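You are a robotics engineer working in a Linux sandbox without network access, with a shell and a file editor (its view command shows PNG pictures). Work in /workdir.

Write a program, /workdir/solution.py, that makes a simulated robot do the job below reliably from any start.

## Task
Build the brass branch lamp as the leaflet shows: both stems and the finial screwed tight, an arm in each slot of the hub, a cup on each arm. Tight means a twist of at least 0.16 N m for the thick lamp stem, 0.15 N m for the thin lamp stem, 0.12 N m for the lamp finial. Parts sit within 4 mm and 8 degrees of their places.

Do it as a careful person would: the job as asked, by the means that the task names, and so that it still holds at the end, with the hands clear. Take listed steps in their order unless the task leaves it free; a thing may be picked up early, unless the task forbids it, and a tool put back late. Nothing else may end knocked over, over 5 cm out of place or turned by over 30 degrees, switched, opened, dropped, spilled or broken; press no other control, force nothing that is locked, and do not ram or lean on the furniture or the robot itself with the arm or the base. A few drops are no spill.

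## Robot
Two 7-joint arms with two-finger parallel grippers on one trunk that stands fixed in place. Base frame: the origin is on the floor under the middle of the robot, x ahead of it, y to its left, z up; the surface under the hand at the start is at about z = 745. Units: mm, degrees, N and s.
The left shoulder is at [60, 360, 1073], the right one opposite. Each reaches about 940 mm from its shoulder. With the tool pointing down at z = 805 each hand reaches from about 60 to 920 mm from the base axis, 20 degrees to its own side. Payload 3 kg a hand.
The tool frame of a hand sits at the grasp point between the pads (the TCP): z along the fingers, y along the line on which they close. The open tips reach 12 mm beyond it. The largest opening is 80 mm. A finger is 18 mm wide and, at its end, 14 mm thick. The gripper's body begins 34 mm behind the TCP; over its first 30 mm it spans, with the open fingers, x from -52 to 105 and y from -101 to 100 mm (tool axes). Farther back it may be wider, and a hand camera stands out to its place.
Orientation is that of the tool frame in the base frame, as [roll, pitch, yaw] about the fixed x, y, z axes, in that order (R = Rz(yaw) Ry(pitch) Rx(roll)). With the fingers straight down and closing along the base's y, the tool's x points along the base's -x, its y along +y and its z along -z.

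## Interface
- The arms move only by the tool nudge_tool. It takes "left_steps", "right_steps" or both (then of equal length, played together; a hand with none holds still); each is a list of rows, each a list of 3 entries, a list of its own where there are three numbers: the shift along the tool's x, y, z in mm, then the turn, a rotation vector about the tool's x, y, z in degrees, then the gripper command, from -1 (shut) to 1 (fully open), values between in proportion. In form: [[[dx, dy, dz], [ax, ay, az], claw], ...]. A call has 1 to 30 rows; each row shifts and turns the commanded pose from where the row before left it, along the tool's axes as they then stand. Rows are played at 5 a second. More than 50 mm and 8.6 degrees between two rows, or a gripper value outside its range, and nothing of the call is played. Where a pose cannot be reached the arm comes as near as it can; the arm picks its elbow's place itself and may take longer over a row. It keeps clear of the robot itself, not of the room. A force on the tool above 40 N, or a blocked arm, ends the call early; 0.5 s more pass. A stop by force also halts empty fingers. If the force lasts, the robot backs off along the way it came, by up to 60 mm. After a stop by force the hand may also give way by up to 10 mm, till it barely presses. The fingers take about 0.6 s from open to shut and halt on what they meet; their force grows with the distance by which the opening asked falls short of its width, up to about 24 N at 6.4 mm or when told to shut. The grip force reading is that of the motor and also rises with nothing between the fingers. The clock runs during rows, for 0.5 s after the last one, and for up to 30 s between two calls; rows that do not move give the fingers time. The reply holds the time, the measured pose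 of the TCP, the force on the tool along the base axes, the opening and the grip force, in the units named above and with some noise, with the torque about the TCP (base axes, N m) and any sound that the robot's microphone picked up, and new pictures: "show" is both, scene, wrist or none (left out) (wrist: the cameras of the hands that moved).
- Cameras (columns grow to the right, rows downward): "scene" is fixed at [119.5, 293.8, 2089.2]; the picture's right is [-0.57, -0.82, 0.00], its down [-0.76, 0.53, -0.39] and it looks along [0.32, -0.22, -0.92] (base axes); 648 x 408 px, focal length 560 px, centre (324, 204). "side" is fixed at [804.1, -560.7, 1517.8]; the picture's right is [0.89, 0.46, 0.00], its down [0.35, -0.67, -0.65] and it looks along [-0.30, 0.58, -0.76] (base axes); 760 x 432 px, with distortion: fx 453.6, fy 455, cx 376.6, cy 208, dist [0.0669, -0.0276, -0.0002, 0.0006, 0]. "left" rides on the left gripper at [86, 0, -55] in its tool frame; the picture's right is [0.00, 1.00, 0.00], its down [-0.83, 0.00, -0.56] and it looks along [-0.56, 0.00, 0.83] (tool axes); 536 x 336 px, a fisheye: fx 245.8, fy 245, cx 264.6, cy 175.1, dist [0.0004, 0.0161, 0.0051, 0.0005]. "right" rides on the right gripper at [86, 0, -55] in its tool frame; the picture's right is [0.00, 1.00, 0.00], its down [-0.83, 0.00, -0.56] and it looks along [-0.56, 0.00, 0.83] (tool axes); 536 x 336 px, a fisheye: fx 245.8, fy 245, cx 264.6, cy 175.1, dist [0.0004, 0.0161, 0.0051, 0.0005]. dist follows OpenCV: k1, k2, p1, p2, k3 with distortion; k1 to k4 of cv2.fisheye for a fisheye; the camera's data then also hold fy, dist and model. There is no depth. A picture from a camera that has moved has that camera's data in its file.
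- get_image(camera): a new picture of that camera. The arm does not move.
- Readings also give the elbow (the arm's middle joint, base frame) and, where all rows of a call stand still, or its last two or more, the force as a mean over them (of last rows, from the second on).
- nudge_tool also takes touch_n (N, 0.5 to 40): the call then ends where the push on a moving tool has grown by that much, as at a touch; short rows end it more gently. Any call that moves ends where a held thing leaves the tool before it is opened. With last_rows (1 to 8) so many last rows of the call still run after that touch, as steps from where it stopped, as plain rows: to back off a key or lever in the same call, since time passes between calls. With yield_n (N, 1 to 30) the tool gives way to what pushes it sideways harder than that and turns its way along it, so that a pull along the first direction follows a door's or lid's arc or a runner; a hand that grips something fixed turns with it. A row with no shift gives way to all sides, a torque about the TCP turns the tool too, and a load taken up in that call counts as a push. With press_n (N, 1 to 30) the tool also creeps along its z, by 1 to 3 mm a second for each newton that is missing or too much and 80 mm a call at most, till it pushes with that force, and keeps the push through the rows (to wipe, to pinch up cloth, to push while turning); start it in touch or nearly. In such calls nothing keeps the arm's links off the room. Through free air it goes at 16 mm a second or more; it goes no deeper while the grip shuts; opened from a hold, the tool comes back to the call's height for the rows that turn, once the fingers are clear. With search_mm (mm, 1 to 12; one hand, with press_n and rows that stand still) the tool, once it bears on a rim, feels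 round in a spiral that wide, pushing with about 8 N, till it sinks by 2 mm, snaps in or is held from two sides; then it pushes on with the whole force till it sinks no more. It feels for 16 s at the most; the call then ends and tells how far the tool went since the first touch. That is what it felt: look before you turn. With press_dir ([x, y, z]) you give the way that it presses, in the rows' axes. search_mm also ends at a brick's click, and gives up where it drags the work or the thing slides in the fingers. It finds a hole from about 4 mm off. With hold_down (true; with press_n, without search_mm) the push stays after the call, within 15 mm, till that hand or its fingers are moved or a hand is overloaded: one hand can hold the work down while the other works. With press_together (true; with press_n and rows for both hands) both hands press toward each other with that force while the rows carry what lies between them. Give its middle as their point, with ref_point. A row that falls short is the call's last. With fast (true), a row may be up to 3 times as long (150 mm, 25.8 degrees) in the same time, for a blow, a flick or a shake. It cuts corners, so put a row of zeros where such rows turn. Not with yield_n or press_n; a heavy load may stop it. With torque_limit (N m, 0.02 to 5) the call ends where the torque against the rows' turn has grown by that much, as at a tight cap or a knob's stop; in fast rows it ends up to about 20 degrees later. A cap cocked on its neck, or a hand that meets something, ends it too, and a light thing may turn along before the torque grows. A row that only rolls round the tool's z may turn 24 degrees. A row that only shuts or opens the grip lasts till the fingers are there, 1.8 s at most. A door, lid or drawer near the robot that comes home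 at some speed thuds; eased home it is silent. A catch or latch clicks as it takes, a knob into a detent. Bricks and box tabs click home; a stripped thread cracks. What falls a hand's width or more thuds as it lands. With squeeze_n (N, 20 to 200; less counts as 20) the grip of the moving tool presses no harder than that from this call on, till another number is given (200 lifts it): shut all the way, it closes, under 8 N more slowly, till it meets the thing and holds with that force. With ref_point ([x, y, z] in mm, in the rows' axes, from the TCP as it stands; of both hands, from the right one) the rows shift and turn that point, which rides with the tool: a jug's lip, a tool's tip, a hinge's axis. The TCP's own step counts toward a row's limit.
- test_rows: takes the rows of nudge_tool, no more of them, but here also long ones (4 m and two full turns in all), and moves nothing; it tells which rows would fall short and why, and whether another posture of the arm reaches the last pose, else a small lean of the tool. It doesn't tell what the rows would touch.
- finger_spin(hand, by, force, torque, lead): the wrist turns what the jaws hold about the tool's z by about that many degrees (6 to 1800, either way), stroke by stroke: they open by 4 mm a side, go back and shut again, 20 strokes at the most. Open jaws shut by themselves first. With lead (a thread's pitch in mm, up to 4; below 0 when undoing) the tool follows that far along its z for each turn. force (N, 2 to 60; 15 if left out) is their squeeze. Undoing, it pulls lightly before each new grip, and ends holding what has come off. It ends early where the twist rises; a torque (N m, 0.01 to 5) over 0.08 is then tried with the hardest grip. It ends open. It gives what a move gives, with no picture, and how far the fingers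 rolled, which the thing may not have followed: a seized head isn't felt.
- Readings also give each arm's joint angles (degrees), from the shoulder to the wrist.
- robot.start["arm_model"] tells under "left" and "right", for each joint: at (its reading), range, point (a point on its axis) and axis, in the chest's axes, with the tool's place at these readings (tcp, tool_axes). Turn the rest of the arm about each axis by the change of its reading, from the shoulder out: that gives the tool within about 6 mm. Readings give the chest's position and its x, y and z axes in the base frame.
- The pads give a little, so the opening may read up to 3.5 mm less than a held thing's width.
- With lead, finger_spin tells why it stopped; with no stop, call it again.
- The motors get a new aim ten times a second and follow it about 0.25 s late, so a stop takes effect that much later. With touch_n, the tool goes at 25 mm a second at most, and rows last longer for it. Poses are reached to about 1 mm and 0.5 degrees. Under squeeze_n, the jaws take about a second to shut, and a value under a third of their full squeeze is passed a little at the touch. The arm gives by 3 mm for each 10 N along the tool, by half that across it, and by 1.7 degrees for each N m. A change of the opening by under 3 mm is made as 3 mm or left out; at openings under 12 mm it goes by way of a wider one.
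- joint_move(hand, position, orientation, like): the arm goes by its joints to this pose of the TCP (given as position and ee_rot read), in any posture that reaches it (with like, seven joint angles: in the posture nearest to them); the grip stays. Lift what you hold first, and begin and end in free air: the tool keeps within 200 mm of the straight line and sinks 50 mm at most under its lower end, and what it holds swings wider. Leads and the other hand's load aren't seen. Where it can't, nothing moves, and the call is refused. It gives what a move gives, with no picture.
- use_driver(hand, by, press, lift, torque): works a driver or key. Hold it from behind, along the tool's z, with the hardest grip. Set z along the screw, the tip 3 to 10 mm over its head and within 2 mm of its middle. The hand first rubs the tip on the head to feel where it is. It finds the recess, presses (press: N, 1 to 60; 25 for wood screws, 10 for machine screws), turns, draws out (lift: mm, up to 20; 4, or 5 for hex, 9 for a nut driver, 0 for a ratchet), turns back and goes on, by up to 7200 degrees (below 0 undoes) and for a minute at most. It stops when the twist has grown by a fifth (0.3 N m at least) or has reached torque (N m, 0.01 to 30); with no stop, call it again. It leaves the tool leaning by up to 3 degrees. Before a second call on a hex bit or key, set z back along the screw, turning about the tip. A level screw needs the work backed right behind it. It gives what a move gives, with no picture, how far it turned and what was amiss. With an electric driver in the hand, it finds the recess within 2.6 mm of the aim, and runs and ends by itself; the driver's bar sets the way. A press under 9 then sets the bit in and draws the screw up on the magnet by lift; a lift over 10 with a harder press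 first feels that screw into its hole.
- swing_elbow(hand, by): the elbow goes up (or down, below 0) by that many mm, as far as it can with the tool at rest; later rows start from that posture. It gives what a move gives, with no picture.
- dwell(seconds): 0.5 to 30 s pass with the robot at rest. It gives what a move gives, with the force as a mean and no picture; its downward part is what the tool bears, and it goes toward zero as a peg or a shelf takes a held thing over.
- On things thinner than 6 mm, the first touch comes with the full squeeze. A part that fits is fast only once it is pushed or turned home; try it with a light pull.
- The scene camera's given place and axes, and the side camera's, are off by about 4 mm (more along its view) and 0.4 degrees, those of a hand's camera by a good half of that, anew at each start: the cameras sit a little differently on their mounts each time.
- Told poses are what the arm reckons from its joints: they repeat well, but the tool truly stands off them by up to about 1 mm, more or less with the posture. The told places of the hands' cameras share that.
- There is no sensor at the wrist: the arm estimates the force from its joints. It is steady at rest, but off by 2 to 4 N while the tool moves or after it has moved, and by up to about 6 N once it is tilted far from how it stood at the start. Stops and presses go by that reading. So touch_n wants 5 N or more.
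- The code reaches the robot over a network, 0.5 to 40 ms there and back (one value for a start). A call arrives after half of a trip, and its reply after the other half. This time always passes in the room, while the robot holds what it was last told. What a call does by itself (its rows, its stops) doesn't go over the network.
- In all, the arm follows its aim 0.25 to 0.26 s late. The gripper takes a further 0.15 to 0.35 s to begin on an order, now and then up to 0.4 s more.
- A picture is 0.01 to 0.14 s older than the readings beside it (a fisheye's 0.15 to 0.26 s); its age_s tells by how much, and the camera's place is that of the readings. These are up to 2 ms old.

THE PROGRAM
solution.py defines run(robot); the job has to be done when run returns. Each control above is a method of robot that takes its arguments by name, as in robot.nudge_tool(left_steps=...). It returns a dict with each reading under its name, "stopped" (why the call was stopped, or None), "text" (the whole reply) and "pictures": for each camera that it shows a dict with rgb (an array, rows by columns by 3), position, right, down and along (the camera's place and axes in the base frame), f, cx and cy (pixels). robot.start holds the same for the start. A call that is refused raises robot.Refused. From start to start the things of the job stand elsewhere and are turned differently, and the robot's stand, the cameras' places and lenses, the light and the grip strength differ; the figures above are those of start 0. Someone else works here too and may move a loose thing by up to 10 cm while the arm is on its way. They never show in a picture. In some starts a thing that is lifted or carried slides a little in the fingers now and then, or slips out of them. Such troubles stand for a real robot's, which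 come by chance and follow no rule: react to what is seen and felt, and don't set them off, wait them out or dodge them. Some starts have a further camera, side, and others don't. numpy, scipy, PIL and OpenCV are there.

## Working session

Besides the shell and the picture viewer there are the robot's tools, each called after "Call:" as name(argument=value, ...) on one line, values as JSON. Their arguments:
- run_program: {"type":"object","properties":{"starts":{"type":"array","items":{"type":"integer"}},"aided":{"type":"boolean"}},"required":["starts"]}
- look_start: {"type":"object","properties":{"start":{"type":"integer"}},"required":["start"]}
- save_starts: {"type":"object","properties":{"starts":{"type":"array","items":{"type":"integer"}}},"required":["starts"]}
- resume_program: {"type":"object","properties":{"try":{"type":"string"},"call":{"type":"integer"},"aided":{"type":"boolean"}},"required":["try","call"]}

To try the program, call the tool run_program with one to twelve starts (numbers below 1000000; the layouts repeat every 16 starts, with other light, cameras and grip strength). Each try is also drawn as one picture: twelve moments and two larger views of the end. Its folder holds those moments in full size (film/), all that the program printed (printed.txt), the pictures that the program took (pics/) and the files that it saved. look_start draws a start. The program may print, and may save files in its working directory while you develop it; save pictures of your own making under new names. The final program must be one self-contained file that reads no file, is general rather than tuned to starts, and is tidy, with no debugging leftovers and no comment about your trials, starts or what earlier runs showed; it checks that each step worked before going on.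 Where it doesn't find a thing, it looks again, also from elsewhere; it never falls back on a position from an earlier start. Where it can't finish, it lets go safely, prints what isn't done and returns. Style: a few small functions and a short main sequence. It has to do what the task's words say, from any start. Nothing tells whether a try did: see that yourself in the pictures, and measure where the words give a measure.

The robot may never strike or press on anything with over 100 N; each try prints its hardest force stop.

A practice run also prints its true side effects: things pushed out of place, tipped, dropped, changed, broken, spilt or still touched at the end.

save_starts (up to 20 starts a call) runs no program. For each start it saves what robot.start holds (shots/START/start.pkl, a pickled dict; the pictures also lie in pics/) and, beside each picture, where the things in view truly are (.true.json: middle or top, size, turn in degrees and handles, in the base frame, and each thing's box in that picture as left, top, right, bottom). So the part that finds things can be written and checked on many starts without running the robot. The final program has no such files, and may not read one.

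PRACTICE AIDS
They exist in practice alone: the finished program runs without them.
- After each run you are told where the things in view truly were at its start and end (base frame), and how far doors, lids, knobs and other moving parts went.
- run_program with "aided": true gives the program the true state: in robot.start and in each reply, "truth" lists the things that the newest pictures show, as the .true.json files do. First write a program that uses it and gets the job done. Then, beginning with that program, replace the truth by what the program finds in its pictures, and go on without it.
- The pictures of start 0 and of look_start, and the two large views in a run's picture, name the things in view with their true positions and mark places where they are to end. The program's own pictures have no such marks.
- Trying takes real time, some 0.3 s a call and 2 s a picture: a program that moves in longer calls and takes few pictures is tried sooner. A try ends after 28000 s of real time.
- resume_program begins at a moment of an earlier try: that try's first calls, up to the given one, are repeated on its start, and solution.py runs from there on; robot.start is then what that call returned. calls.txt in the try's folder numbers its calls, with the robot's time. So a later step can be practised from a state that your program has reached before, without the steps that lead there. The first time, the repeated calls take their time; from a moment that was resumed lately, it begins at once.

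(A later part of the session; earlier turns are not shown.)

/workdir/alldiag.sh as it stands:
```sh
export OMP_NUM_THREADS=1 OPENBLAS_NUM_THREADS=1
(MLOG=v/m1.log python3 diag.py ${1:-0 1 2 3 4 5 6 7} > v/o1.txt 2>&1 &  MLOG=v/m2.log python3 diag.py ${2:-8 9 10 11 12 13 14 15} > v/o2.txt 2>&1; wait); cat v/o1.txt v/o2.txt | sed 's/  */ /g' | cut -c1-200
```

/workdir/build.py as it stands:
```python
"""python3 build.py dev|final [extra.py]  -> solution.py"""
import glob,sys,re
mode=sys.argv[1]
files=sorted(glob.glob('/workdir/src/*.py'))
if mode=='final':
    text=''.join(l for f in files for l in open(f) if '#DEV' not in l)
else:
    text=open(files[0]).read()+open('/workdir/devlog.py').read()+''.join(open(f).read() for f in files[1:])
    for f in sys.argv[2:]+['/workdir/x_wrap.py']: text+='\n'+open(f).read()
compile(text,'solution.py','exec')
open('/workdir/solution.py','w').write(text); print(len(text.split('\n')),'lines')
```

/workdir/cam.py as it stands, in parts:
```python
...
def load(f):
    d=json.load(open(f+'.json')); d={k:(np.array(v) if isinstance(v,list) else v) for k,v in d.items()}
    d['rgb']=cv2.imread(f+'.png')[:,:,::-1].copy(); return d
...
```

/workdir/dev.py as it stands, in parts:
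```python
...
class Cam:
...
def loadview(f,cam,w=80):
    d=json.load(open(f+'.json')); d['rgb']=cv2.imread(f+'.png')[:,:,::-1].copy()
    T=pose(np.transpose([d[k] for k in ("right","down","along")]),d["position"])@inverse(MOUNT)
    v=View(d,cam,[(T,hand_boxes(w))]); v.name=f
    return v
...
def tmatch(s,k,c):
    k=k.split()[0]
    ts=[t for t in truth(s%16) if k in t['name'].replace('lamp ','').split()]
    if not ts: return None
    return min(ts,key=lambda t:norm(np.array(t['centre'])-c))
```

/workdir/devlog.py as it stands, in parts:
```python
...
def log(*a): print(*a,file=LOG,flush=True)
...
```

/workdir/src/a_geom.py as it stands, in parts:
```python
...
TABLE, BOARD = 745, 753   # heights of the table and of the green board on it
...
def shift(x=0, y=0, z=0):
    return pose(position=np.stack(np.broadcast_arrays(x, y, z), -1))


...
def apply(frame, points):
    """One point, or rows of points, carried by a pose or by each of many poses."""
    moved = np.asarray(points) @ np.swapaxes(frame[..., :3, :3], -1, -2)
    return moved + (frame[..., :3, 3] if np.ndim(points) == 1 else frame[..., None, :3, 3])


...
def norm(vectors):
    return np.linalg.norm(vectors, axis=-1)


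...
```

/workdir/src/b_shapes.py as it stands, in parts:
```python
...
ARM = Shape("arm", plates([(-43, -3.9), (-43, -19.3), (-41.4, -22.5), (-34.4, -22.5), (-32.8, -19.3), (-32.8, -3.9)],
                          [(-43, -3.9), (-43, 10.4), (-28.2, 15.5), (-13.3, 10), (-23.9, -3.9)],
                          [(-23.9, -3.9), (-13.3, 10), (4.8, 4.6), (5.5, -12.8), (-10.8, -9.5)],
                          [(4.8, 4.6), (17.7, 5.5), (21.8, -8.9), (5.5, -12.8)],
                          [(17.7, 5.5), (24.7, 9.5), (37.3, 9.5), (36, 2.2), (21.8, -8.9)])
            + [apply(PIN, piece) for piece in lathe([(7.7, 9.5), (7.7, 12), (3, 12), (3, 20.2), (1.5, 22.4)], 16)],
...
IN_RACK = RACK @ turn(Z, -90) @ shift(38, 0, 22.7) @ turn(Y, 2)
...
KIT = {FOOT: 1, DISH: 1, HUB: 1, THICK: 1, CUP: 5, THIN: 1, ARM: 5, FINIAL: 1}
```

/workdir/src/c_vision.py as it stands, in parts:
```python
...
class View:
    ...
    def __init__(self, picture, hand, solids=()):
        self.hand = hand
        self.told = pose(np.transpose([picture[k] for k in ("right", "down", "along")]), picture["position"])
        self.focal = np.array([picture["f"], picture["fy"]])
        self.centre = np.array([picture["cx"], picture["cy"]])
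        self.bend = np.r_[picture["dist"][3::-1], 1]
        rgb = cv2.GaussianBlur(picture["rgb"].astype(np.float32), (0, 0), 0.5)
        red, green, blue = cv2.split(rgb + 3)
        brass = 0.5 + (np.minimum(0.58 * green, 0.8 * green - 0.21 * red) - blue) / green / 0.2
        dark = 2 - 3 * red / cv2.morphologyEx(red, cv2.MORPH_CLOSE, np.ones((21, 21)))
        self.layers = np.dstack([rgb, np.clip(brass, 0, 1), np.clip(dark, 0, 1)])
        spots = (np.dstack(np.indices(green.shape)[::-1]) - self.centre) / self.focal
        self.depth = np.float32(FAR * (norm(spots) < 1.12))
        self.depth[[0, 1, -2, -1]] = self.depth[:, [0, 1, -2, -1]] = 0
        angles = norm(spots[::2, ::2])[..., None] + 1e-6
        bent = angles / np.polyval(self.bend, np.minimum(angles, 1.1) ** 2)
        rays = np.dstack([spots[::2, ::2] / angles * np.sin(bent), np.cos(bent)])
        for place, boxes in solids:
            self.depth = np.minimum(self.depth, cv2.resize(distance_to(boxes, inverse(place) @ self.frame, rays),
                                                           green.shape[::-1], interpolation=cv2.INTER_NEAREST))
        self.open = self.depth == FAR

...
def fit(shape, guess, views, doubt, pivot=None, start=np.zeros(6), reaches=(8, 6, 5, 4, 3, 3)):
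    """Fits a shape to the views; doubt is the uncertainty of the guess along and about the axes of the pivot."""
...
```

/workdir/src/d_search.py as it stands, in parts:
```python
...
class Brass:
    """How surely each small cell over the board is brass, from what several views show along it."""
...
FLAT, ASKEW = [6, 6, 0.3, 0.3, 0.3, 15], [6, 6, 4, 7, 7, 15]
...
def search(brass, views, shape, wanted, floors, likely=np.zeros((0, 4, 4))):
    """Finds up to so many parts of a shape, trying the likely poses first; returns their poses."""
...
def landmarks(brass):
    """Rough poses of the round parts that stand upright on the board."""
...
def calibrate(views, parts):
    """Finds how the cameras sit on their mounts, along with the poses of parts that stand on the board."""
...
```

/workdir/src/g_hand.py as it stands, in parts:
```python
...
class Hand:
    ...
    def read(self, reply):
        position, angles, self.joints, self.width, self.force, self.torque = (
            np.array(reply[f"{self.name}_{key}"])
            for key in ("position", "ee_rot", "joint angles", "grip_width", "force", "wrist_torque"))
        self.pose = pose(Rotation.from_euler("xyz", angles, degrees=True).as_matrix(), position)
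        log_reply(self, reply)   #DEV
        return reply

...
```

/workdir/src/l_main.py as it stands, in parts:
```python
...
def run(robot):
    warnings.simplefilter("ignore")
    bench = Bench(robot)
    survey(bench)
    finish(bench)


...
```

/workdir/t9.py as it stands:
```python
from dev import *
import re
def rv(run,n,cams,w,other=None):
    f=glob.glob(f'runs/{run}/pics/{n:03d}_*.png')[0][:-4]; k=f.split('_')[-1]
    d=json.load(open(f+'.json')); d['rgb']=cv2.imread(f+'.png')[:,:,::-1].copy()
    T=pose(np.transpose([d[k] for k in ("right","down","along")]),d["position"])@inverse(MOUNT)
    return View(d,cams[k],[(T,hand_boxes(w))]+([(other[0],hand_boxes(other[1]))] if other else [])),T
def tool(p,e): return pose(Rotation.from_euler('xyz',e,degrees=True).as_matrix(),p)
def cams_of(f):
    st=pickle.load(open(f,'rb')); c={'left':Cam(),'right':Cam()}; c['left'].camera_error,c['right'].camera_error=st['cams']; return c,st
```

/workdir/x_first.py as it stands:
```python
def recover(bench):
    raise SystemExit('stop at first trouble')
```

View /workdir/v/a.png

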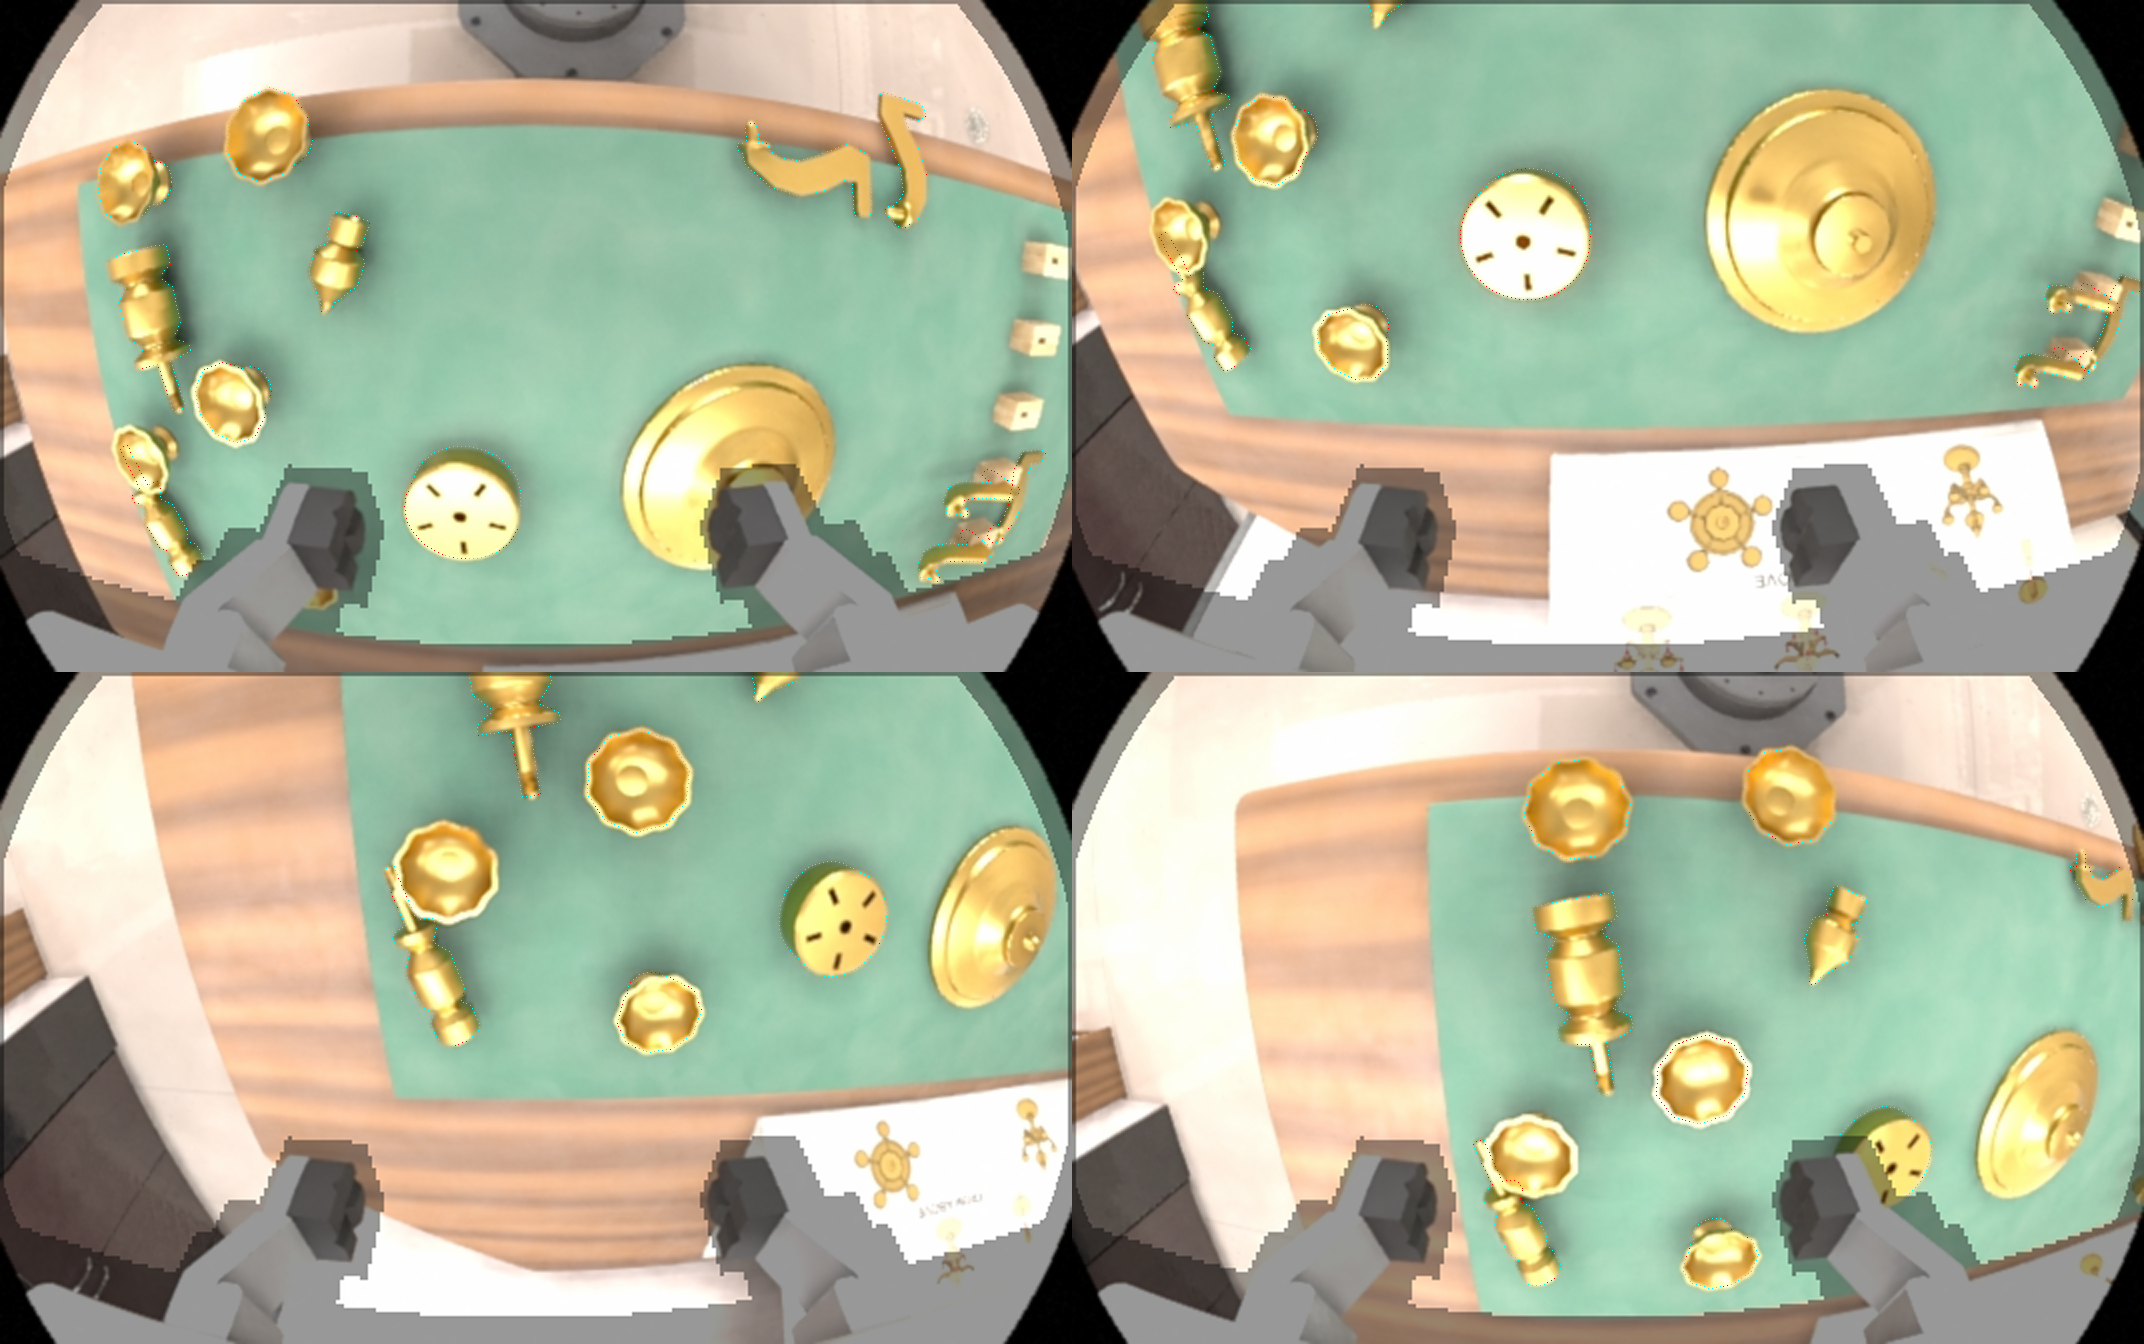

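```bash
cd /workdir && cat > t13.py <<'E'
from t9 import *
cams,st=cams_of('runs/026_start22/state25.pkl')
v=loadview('runs/026_start22/pics/025_right',cams['right'])
a=v.layers
print(a[240:252,226:232,:4].round(1).reshape(-1,4)[::3]); print(a[205,176*1+160-22:176+160-8,:4])
for r in (203,):
    print(a[r,286:298,:4])
im=np.hstack([a[130:320,170:420,2::-1],np.repeat(255*a[130:320,170:420,3:4],3,2)]).astype('uint8')
v=loadview('runs/026_start22/pics/021_right',cams['right']); a=v.layers
im2=np.hstack([a[60:250,20:270,2::-1],np.repeat(255*a[60:250,20:270,3:4],3,2)]).astype('uint8')
cv2.imwrite('v/a.png',cv2.resize(np.vstack([im,im2]),None,fx=3,fy=3,interpolation=cv2.INTER_NEAREST))
E
python3 t13.py
```

```text
[[254.6 254.6 168.4   0.1]
 [252.4 252.4 133.5   0.7]
 [255.  254.8 166.    0.1]
 [253.9 253.8 136.6   0.7]
 [255.  252.8 150.8   0.4]
 [254.9 254.6 140.2   0.6]
 [252.5 242.  130.8   0.7]
 [254.5 248.6 133.4   0.7]
 [230.8 192.4  86.3   1. ]
 [246.8 215.6 105.    0.8]
 [202.6 153.3  58.9   1. ]
 [216.2 170.1  69.9   1. ]
 [191.4 139.8  53.7   1. ]
 [199.1 147.6  56.8   1. ]
 [190.8 139.5  55.1   1. ]
 [197.8 145.7  57.3   1. ]
 [196.6 143.5  57.2   1. ]
 [203.7 150.6  60.    1. ]
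 [208.1 152.1  61.    1. ]
 [215.4 161.8  64.7   1. ]
 [224.8 165.5  67.2   1. ]
 [231.4 181.5  75.6   1. ]
 [243.5 184.3  76.3   1. ]
 [248.8 212.6  98.4   0.9]]
[[255.   248.28 142.19   0.51]
 [255.   248.35 137.98   0.6 ]
 [254.94 248.32 133.26   0.69]
 [254.46 247.28 129.31   0.76]
 [253.95 243.74 125.44   0.8 ]
 [253.6  233.1  114.87   0.86]
 [252.76 224.11 107.02   0.9 ]
 [248.93 216.15  99.21   0.96]
 [245.6  209.24  93.29   1.  ]
 [243.11 201.15  88.39   1.  ]
 [238.52 190.85  80.97   1.  ]
 [231.   178.07  71.18   1.  ]
 [223.3  165.96  63.04   1.  ]
 [214.99 153.61  55.94   1.  ]]
[[112.81 149.9  124.81   0.  ]
 [114.76 149.96 125.77   0.  ]
 [114.28 148.35 124.41   0.  ]
 [109.1  141.28 116.74   0.  ]
 [110.05 135.32 107.22   0.  ]
 [197.96 211.72 182.29   0.  ]
 [249.52 251.01 225.17   0.  ]
 [254.96 253.23 206.43   0.  ]
 [242.88 225.15 157.49   0.  ]
 [151.57 106.43  34.91   1.  ]
 [126.45  69.1    3.29   1.  ]
 [142.9   81.42   9.63   1.  ]]
```

View /workdir/v/a.png

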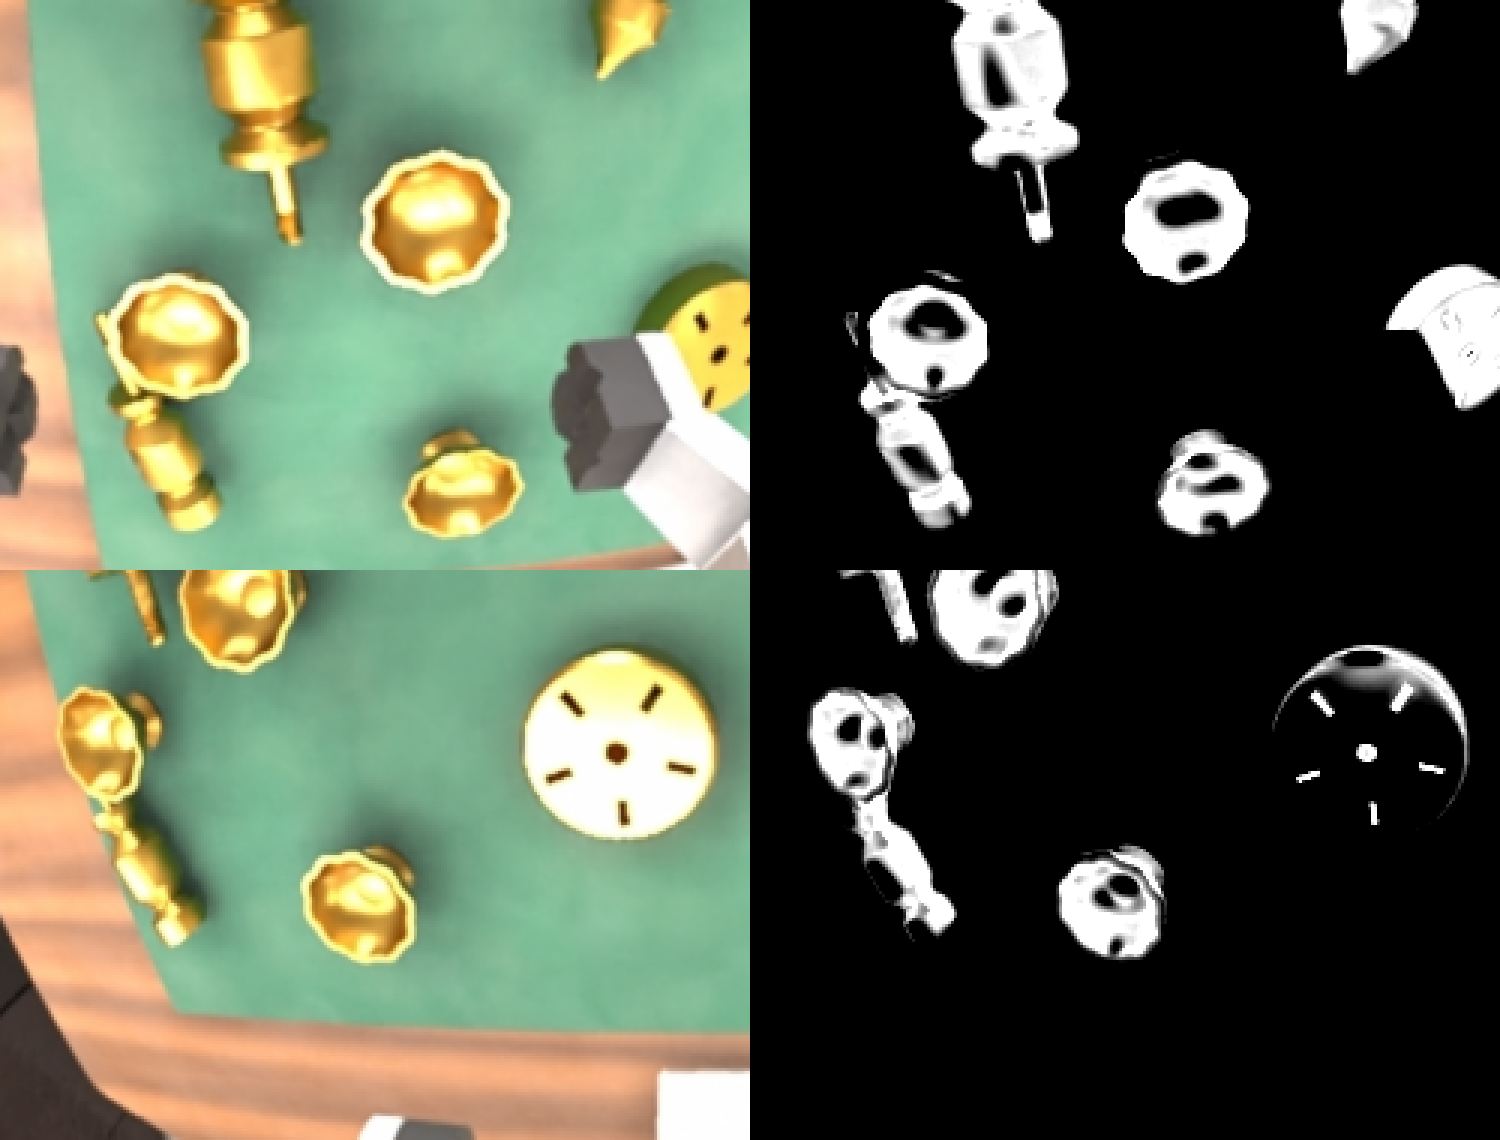

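```bash
cd /workdir && cat > t14.py <<'E'
"""re-run survey offline on saved runs; prints supports and errors"""
from t9 import *
def resurvey(run):
    st=pickle.load(open(sorted(glob.glob(f'runs/{run}/state*.pkl'))[0],'rb')); n=int(run.split('start')[1])
    cams={'left':Cam(),'right':Cam()}
    fs=sorted(glob.glob(f'runs/{run}/pics/0*_*.png')); fs=[f for f in fs if not f.split('/')[-1].startswith('000')][:12]
    vs=[loadview(f[:-4],cams[f.split('_')[-1][:-4]]) for f in fs]
    views=vs[:4]+vs[6:10]
    calibrate(vs,landmarks(Brass(views,st['board'])))
    brass=Brass(views,st['board']); out=[]; sup=[]; err=[]; rej=[]
    for shape,count in KIT.items():
        search.log.clear()
        tries=[([BOARD,BOARD-4,BOARD+20],shift(*st['board'],BOARD)@IN_RACK) if shape is ARM else ([BOARD],),([TABLE],)]
        for o in tries:
            r=search(brass,views,shape,count,*o) if count else []
            count-=len(r); out+=[(shape.name,T) for T in r]
        for l in search.log:
            ok=any(l[1] is T for _,T in out); s=fit(shape,l[1],views,FLAT).support
            (sup if ok else rej).append(s)
            if ok:
                c=apply(l[1],shape.middle); err.append(norm(c-tmatch(n,shape.name,c)['centre']))
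    print(run,len(out),'support min %.2f mean %.2f'%(min(sup),np.mean(sup)),'rejected max %.2f'%max(rej,default=0),'err median %.2f'%np.median(err),np.sort(err)[-3:],flush=True)
    return st['board'],out
if __name__=='__main__':
    res={}
    for r in sys.argv[1:]:
        res[int(r.split('start')[1])%16]=resurvey(r)
    pickle.dump(res,open('v/res_%s.pkl'%os.environ.get('TAG','x'),'wb'))
E
export OMP_NUM_THREADS=1 OPENBLAS_NUM_THREADS=1
ls runs | grep 018; A="026_start16 026_start17 026_start18 026_start20 026_start22 026_start23 026_start24 018_start3"; B="026_start25 026_start26 026_start28 026_start30 026_start31 018_start11 018_start13"
(python3 t14.py $A > v/o1.txt 2>&1 & python3 t14.py $B > v/o2.txt 2>&1; wait); cat v/o1.txt v/o2.txt
python3 - <<'E'
import re
f='/workdir/src/c_vision.py'; s=open(f).read()
s=s.replace("""        dark = 2 - 3""","""        glare = np.min([(green - 215) / 25, (green - blue - 12) / 12, (15 - np.abs(green - red)) / 8 + 1], 0)
        dark = 2 - 3""").replace("np.clip(brass, 0, 1), np.clip(dark","np.clip(np.maximum(brass, glare), 0, 1), np.clip(dark")
open(f,'w').write(s)
E
(TAG=a python3 t14.py $A > v/o1.txt 2>&1 & TAG=b python3 t14.py $B > v/o2.txt 2>&1; wait); cat v/o1.txt v/o2.txt
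```

```text
018_start11
018_start13
018_start3
018_start5
Traceback (most recent call last):
  File "/workdir/t14.py", line 27, in <module>
    res[int(r.split('start')[1])%16]=resurvey(r)
                                     ~~~~~~~~^^^
  File "/workdir/t14.py", line 21, in resurvey
    c=apply(l[1],shape.middle); err.append(norm(c-tmatch(n,shape.name,c)['centre']))
                                                  ~~~~~~~~~~~~~~~~~~~~~~^^^^^^^^^^
TypeError: 'NoneType' object is not subscriptable
Traceback (most recent call last):
  File "/workdir/t14.py", line 27, in <module>
    res[int(r.split('start')[1])%16]=resurvey(r)
                                     ~~~~~~~~^^^
  File "/workdir/t14.py", line 21, in resurvey
    c=apply(l[1],shape.middle); err.append(norm(c-tmatch(n,shape.name,c)['centre']))
                                                  ~~~~~~~~~~~~~~~~~~~~~~^^^^^^^^^^
TypeError: 'NoneType' object is not subscriptable
Traceback (most recent call last):
  File "/workdir/t14.py", line 27, in <module>
    res[int(r.split('start')[1])%16]=resurvey(r)
                                     ~~~~~~~~^^^
  File "/workdir/t14.py", line 21, in resurvey
    c=apply(l[1],shape.middle); err.append(norm(c-tmatch(n,shape.name,c)['centre']))
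                                                  ~~~~~~~~~~~~~~~~~~~~~~^^^^^^^^^^
TypeError: 'NoneType' object is not subscriptable
Traceback (most recent call last):
  File "/workdir/t14.py", line 27, in <module>
    res[int(r.split('start')[1])%16]=resurvey(r)
                                     ~~~~~~~~^^^
  File "/workdir/t14.py", line 21, in resurvey
    c=apply(l[1],shape.middle); err.append(norm(c-tmatch(n,shape.name,c)['centre']))
                                                  ~~~~~~~~~~~~~~~~~~~~~~^^^^^^^^^^
TypeError: 'NoneType' object is not subscriptable
```

```bash
cd /workdir && sed -i "s/err.append(norm(c-tmatch(n,shape.name,c)\['centre'\]))/t=tmatch(n,shape.name,c); err.append(norm(c-t['centre']) if t and norm(c-t['centre'])<25 else 0)/" t14.py
export OMP_NUM_THREADS=1 OPENBLAS_NUM_THREADS=1
ls runs/018_start5; A="026_start16 026_start17 026_start18 026_start20 026_start22 026_start23 026_start24 018_start3"; B="026_start25 026_start26 026_start28 026_start30 026_start31 018_start11 018_start13 018_start5"
(TAG=a python3 t14.py $A > v/o1.txt 2>&1 & TAG=b python3 t14.py $B > v/o2.txt 2>&1; wait); cat v/o1.txt v/o2.txt
cp src/c_vision.py v/c.bak; sed -i 's/np.maximum(brass, glare)/brass/' src/c_vision.py
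(TAG=c python3 t14.py $A > v/o1.txt 2>&1 & TAG=d python3 t14.py $B > v/o2.txt 2>&1; wait); cat v/o1.txt v/o2.txt; cp v/c.bak src/c_vision.py
```

```text
calls.txt
film
film.png
log.txt
pics
printed.txt
solution.py
026_start16 16 support min 0.77 mean 0.86 rejected max 0.07 err median 0.81 [1.03 1.08 1.18]
026_start17 16 support min 0.78 mean 0.88 rejected max 0.23 err median 0.81 [1.07 1.07 1.3 ]
026_start18 16 support min 0.77 mean 0.86 rejected max 0.09 err median 0.77 [1.29 1.3  1.5 ]
026_start20 16 support min 0.78 mean 0.88 rejected max 0.12 err median 0.51 [0.89 0.99 2.67]
026_start22 16 support min 0.73 mean 0.84 rejected max 0.07 err median 0.66 [0.82 0.86 0.98]
026_start23 16 support min 0.78 mean 0.88 rejected max 0.13 err median 0.99 [1.51 1.7  2.08]
026_start24 16 support min 0.71 mean 0.87 rejected max 0.53 err median 0.67 [1.31 1.41 1.62]
018_start3 16 support min 0.78 mean 0.86 rejected max 0.27 err median 0.87 [1.18 1.29 1.39]
026_start25 16 support min 0.75 mean 0.85 rejected max 0.15 err median 0.96 [1.73 1.76 1.93]
026_start26 16 support min 0.79 mean 0.88 rejected max 0.05 err median 0.86 [0.99 1.05 1.09]
026_start28 16 support min 0.77 mean 0.87 rejected max 0.42 err median 0.92 [1.16 1.3  1.33]
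026_start30 16 support min 0.76 mean 0.87 rejected max 0.11 err median 0.73 [1.12 1.36 1.68]
026_start31 16 support min 0.73 mean 0.85 rejected max 0.07 err median 0.83 [1.08 1.11 1.99]
018_start11 16 support min 0.80 mean 0.89 rejected max 0.18 err median 0.61 [0.9  1.13 1.25]
018_start13 16 support min 0.81 mean 0.90 rejected max 0.22 err median 0.78 [1.03 1.05 1.14]
Traceback (most recent call last):
  File "/workdir/t14.py", line 27, in <module>
    res[int(r.split('start')[1])%16]=resurvey(r)
                                     ~~~~~~~~^^^
  File "/workdir/t14.py", line 4, in resurvey
    st=pickle.load(open(sorted(glob.glob(f'runs/{run}/state*.pkl'))[0],'rb')); n=int(run.split('start')[1])
                        ~~~~~~~~~~~~~~~~~~~~~~~~~~~~~~~~~~~~~~~~~~~^^^
IndexError: list index out of range
026_start16 16 support min 0.75 mean 0.86 rejected max 0.07 err median 0.81 [1.07 1.13 1.22]
026_start17 16 support min 0.73 mean 0.88 rejected max 0.24 err median 0.82 [1.09 1.1  1.31]
026_start18 16 support min 0.76 mean 0.86 rejected max 0.09 err median 0.75 [1.31 1.32 1.61]
026_start20 16 support min 0.78 mean 0.87 rejected max 0.13 err median 0.54 [0.92 1.01 2.66]
026_start22 15 support min 0.62 mean 0.82 rejected max 0.57 err median 0.80 [0.89 1.13 1.3 ]
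026_start23 16 support min 0.78 mean 0.88 rejected max 0.13 err median 0.99 [1.51 1.68 2.05]
026_start24 16 support min 0.72 mean 0.87 rejected max 0.51 err median 0.67 [1.34 1.42 1.62]
018_start3 16 support min 0.77 mean 0.86 rejected max 0.24 err median 0.90 [1.19 1.27 1.39]
026_start25 16 support min 0.75 mean 0.85 rejected max 0.15 err median 0.95 [1.73 1.77 1.94]
026_start26 16 support min 0.79 mean 0.88 rejected max 0.05 err median 0.87 [1.   1.01 1.08]
026_start28 16 support min 0.77 mean 0.87 rejected max 0.43 err median 0.93 [1.2  1.37 1.52]
026_start30 16 support min 0.73 mean 0.86 rejected max 0.11 err median 0.71 [1.25 1.36 1.67]
026_start31 16 support min 0.75 mean 0.86 rejected max 0.07 err median 0.77 [1.06 1.09 2.  ]
018_start11 16 support min 0.80 mean 0.89 rejected max 0.19 err median 0.58 [0.82 0.9  1.15]
018_start13 16 support min 0.81 mean 0.90 rejected max 0.22 err median 0.81 [1.07 1.07 1.15]
Traceback (most recent call last):
  File "/workdir/t14.py", line 27, in <module>
    res[int(r.split('start')[1])%16]=resurvey(r)
                                     ~~~~~~~~^^^
  File "/workdir/t14.py", line 4, in resurvey
    st=pickle.load(open(sorted(glob.glob(f'runs/{run}/state*.pkl'))[0],'rb')); n=int(run.split('start')[1])
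                        ~~~~~~~~~~~~~~~~~~~~~~~~~~~~~~~~~~~~~~~~~~~^^^
IndexError: list index out of range
```

```bash
cd /workdir && export OMP_NUM_THREADS=1 OPENBLAS_NUM_THREADS=1; TAG=b python3 t14.py 026_start25 026_start26 026_start28 026_start30 026_start31 018_start11 018_start13 > /dev/null; python3 - <<'E'
import pickle
r=pickle.load(open('v/res.pkl','rb')); print(sorted(r))
for t in 'ab': r.update(pickle.load(open(f'v/res_{t}.pkl','rb')))
print(sorted(r)); pickle.dump(r,open('v/res.pkl','wb'))
E
(bash alldiag.sh > v/alldiag.txt 2>&1 &) ; python3 mkresume.py 025_start11:344 && python3 build.py dev x_resume.py x_first.py
```

```text
[1, 2, 4, 6, 7, 8, 9, 11, 12, 13, 14, 15]
[0, 1, 2, 3, 4, 6, 7, 8, 9, 10, 11, 12, 13, 14, 15]
1579 lines
```

Call:
resume_program(try="025_start11", call=344, aided=true)

```text
start 11: the program ran to its end; ended at 1067 s after 223 calls; force stops 0; side effects: none; picture: runs/027_start11/film.png
truly, at the start (base frame, mm): slotted lamp hub middle [718.0, -152.0, 764.0], turned -67.0 degrees; lamp arm middle [513.0, 274.0, 756.0], turned 84.0 degrees; lamp arm middle [540.0, 214.0, 767.0], turned -133.0 degrees; lamp arm middle [518.0, 143.0, 756.0], turned -4.0 degrees; lamp arm middle [716.0, 227.0, 776.0], turned -90.0 degrees; lamp arm middle [771.0, 227.0, 776.0], turned -90.0 degrees; wick cup middle [523.0, -169.0, 766.0], turned 80.0 degrees; wick cup middle [654.0, -304.0, 766.0], turned -161.0 degrees; wick cup middle [762.0, -234.0, 766.0], turned -127.0 degrees; wick cup middle [567.0, -323.0, 766.0], turned 65.0 degrees; wick cup middle [752.0, -315.0, 766.0], turned 125.0 degrees; top dish middle [596.0, 366.0, 765.0], turned -111.0 degrees; thick lamp stem middle [571.0, -101.0, 798.0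], turned -90.0 degrees; thin lamp stem middle [631.0, -161.0, 800.0], turned -90.0 degrees; lamp finial middle [612.0, -92.0, 765.0], turned 39.0 degrees; lamp foot middle [691.0, 29.0, 773.0], turned -90.0 degrees
truly, at the end (base frame, mm): slotted lamp hub middle [647.0, 26.0, 856.0], turned -168.0 degrees; lamp arm middle [624.0, -26.0, 870.0], turned -114.0 degrees; lamp arm middle [689.0, -12.0, 870.0], turned -42.0 degrees; lamp arm middle [696.0, 54.0, 870.0], turned 30.0 degrees; lamp arm middle [635.0, 81.0, 870.0], turned 102.0 degrees; lamp arm middle [591.0, 32.0, 870.0], turned 174.0 degrees; wick cup middle [628.0, 115.0, 895.0], turned 87.0 degrees; wick cup middle [726.0, 71.0, 895.0], turned 46.0 degrees; wick cup middle [762.0, -234.0, 766.0], turned -127.0 degrees; wick cup middle [567.0, -323.0, 766.0], turned 65.0 degrees; wick cup middle [557.0, 36.0, 895.0], turned 82.0 degrees; top dish middle [647.0, 26.0, 941.0], turned -176.0 degrees; thick lamp stem middle [647.0, 26.0, 830.0], turned -25.0 degrees; thin lamp stem middle [647.0, 26.0, 914.0], turned -28.0 degrees; lamp finial middle [647.0, 26.0, 977.0], turned -118.0 degrees; lamp foot middle [647.0, 26.0, 773.0], turned -141.0 degrees
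cup: the cup does not sit right
ENDED SystemExit('stop at first trouble')
```

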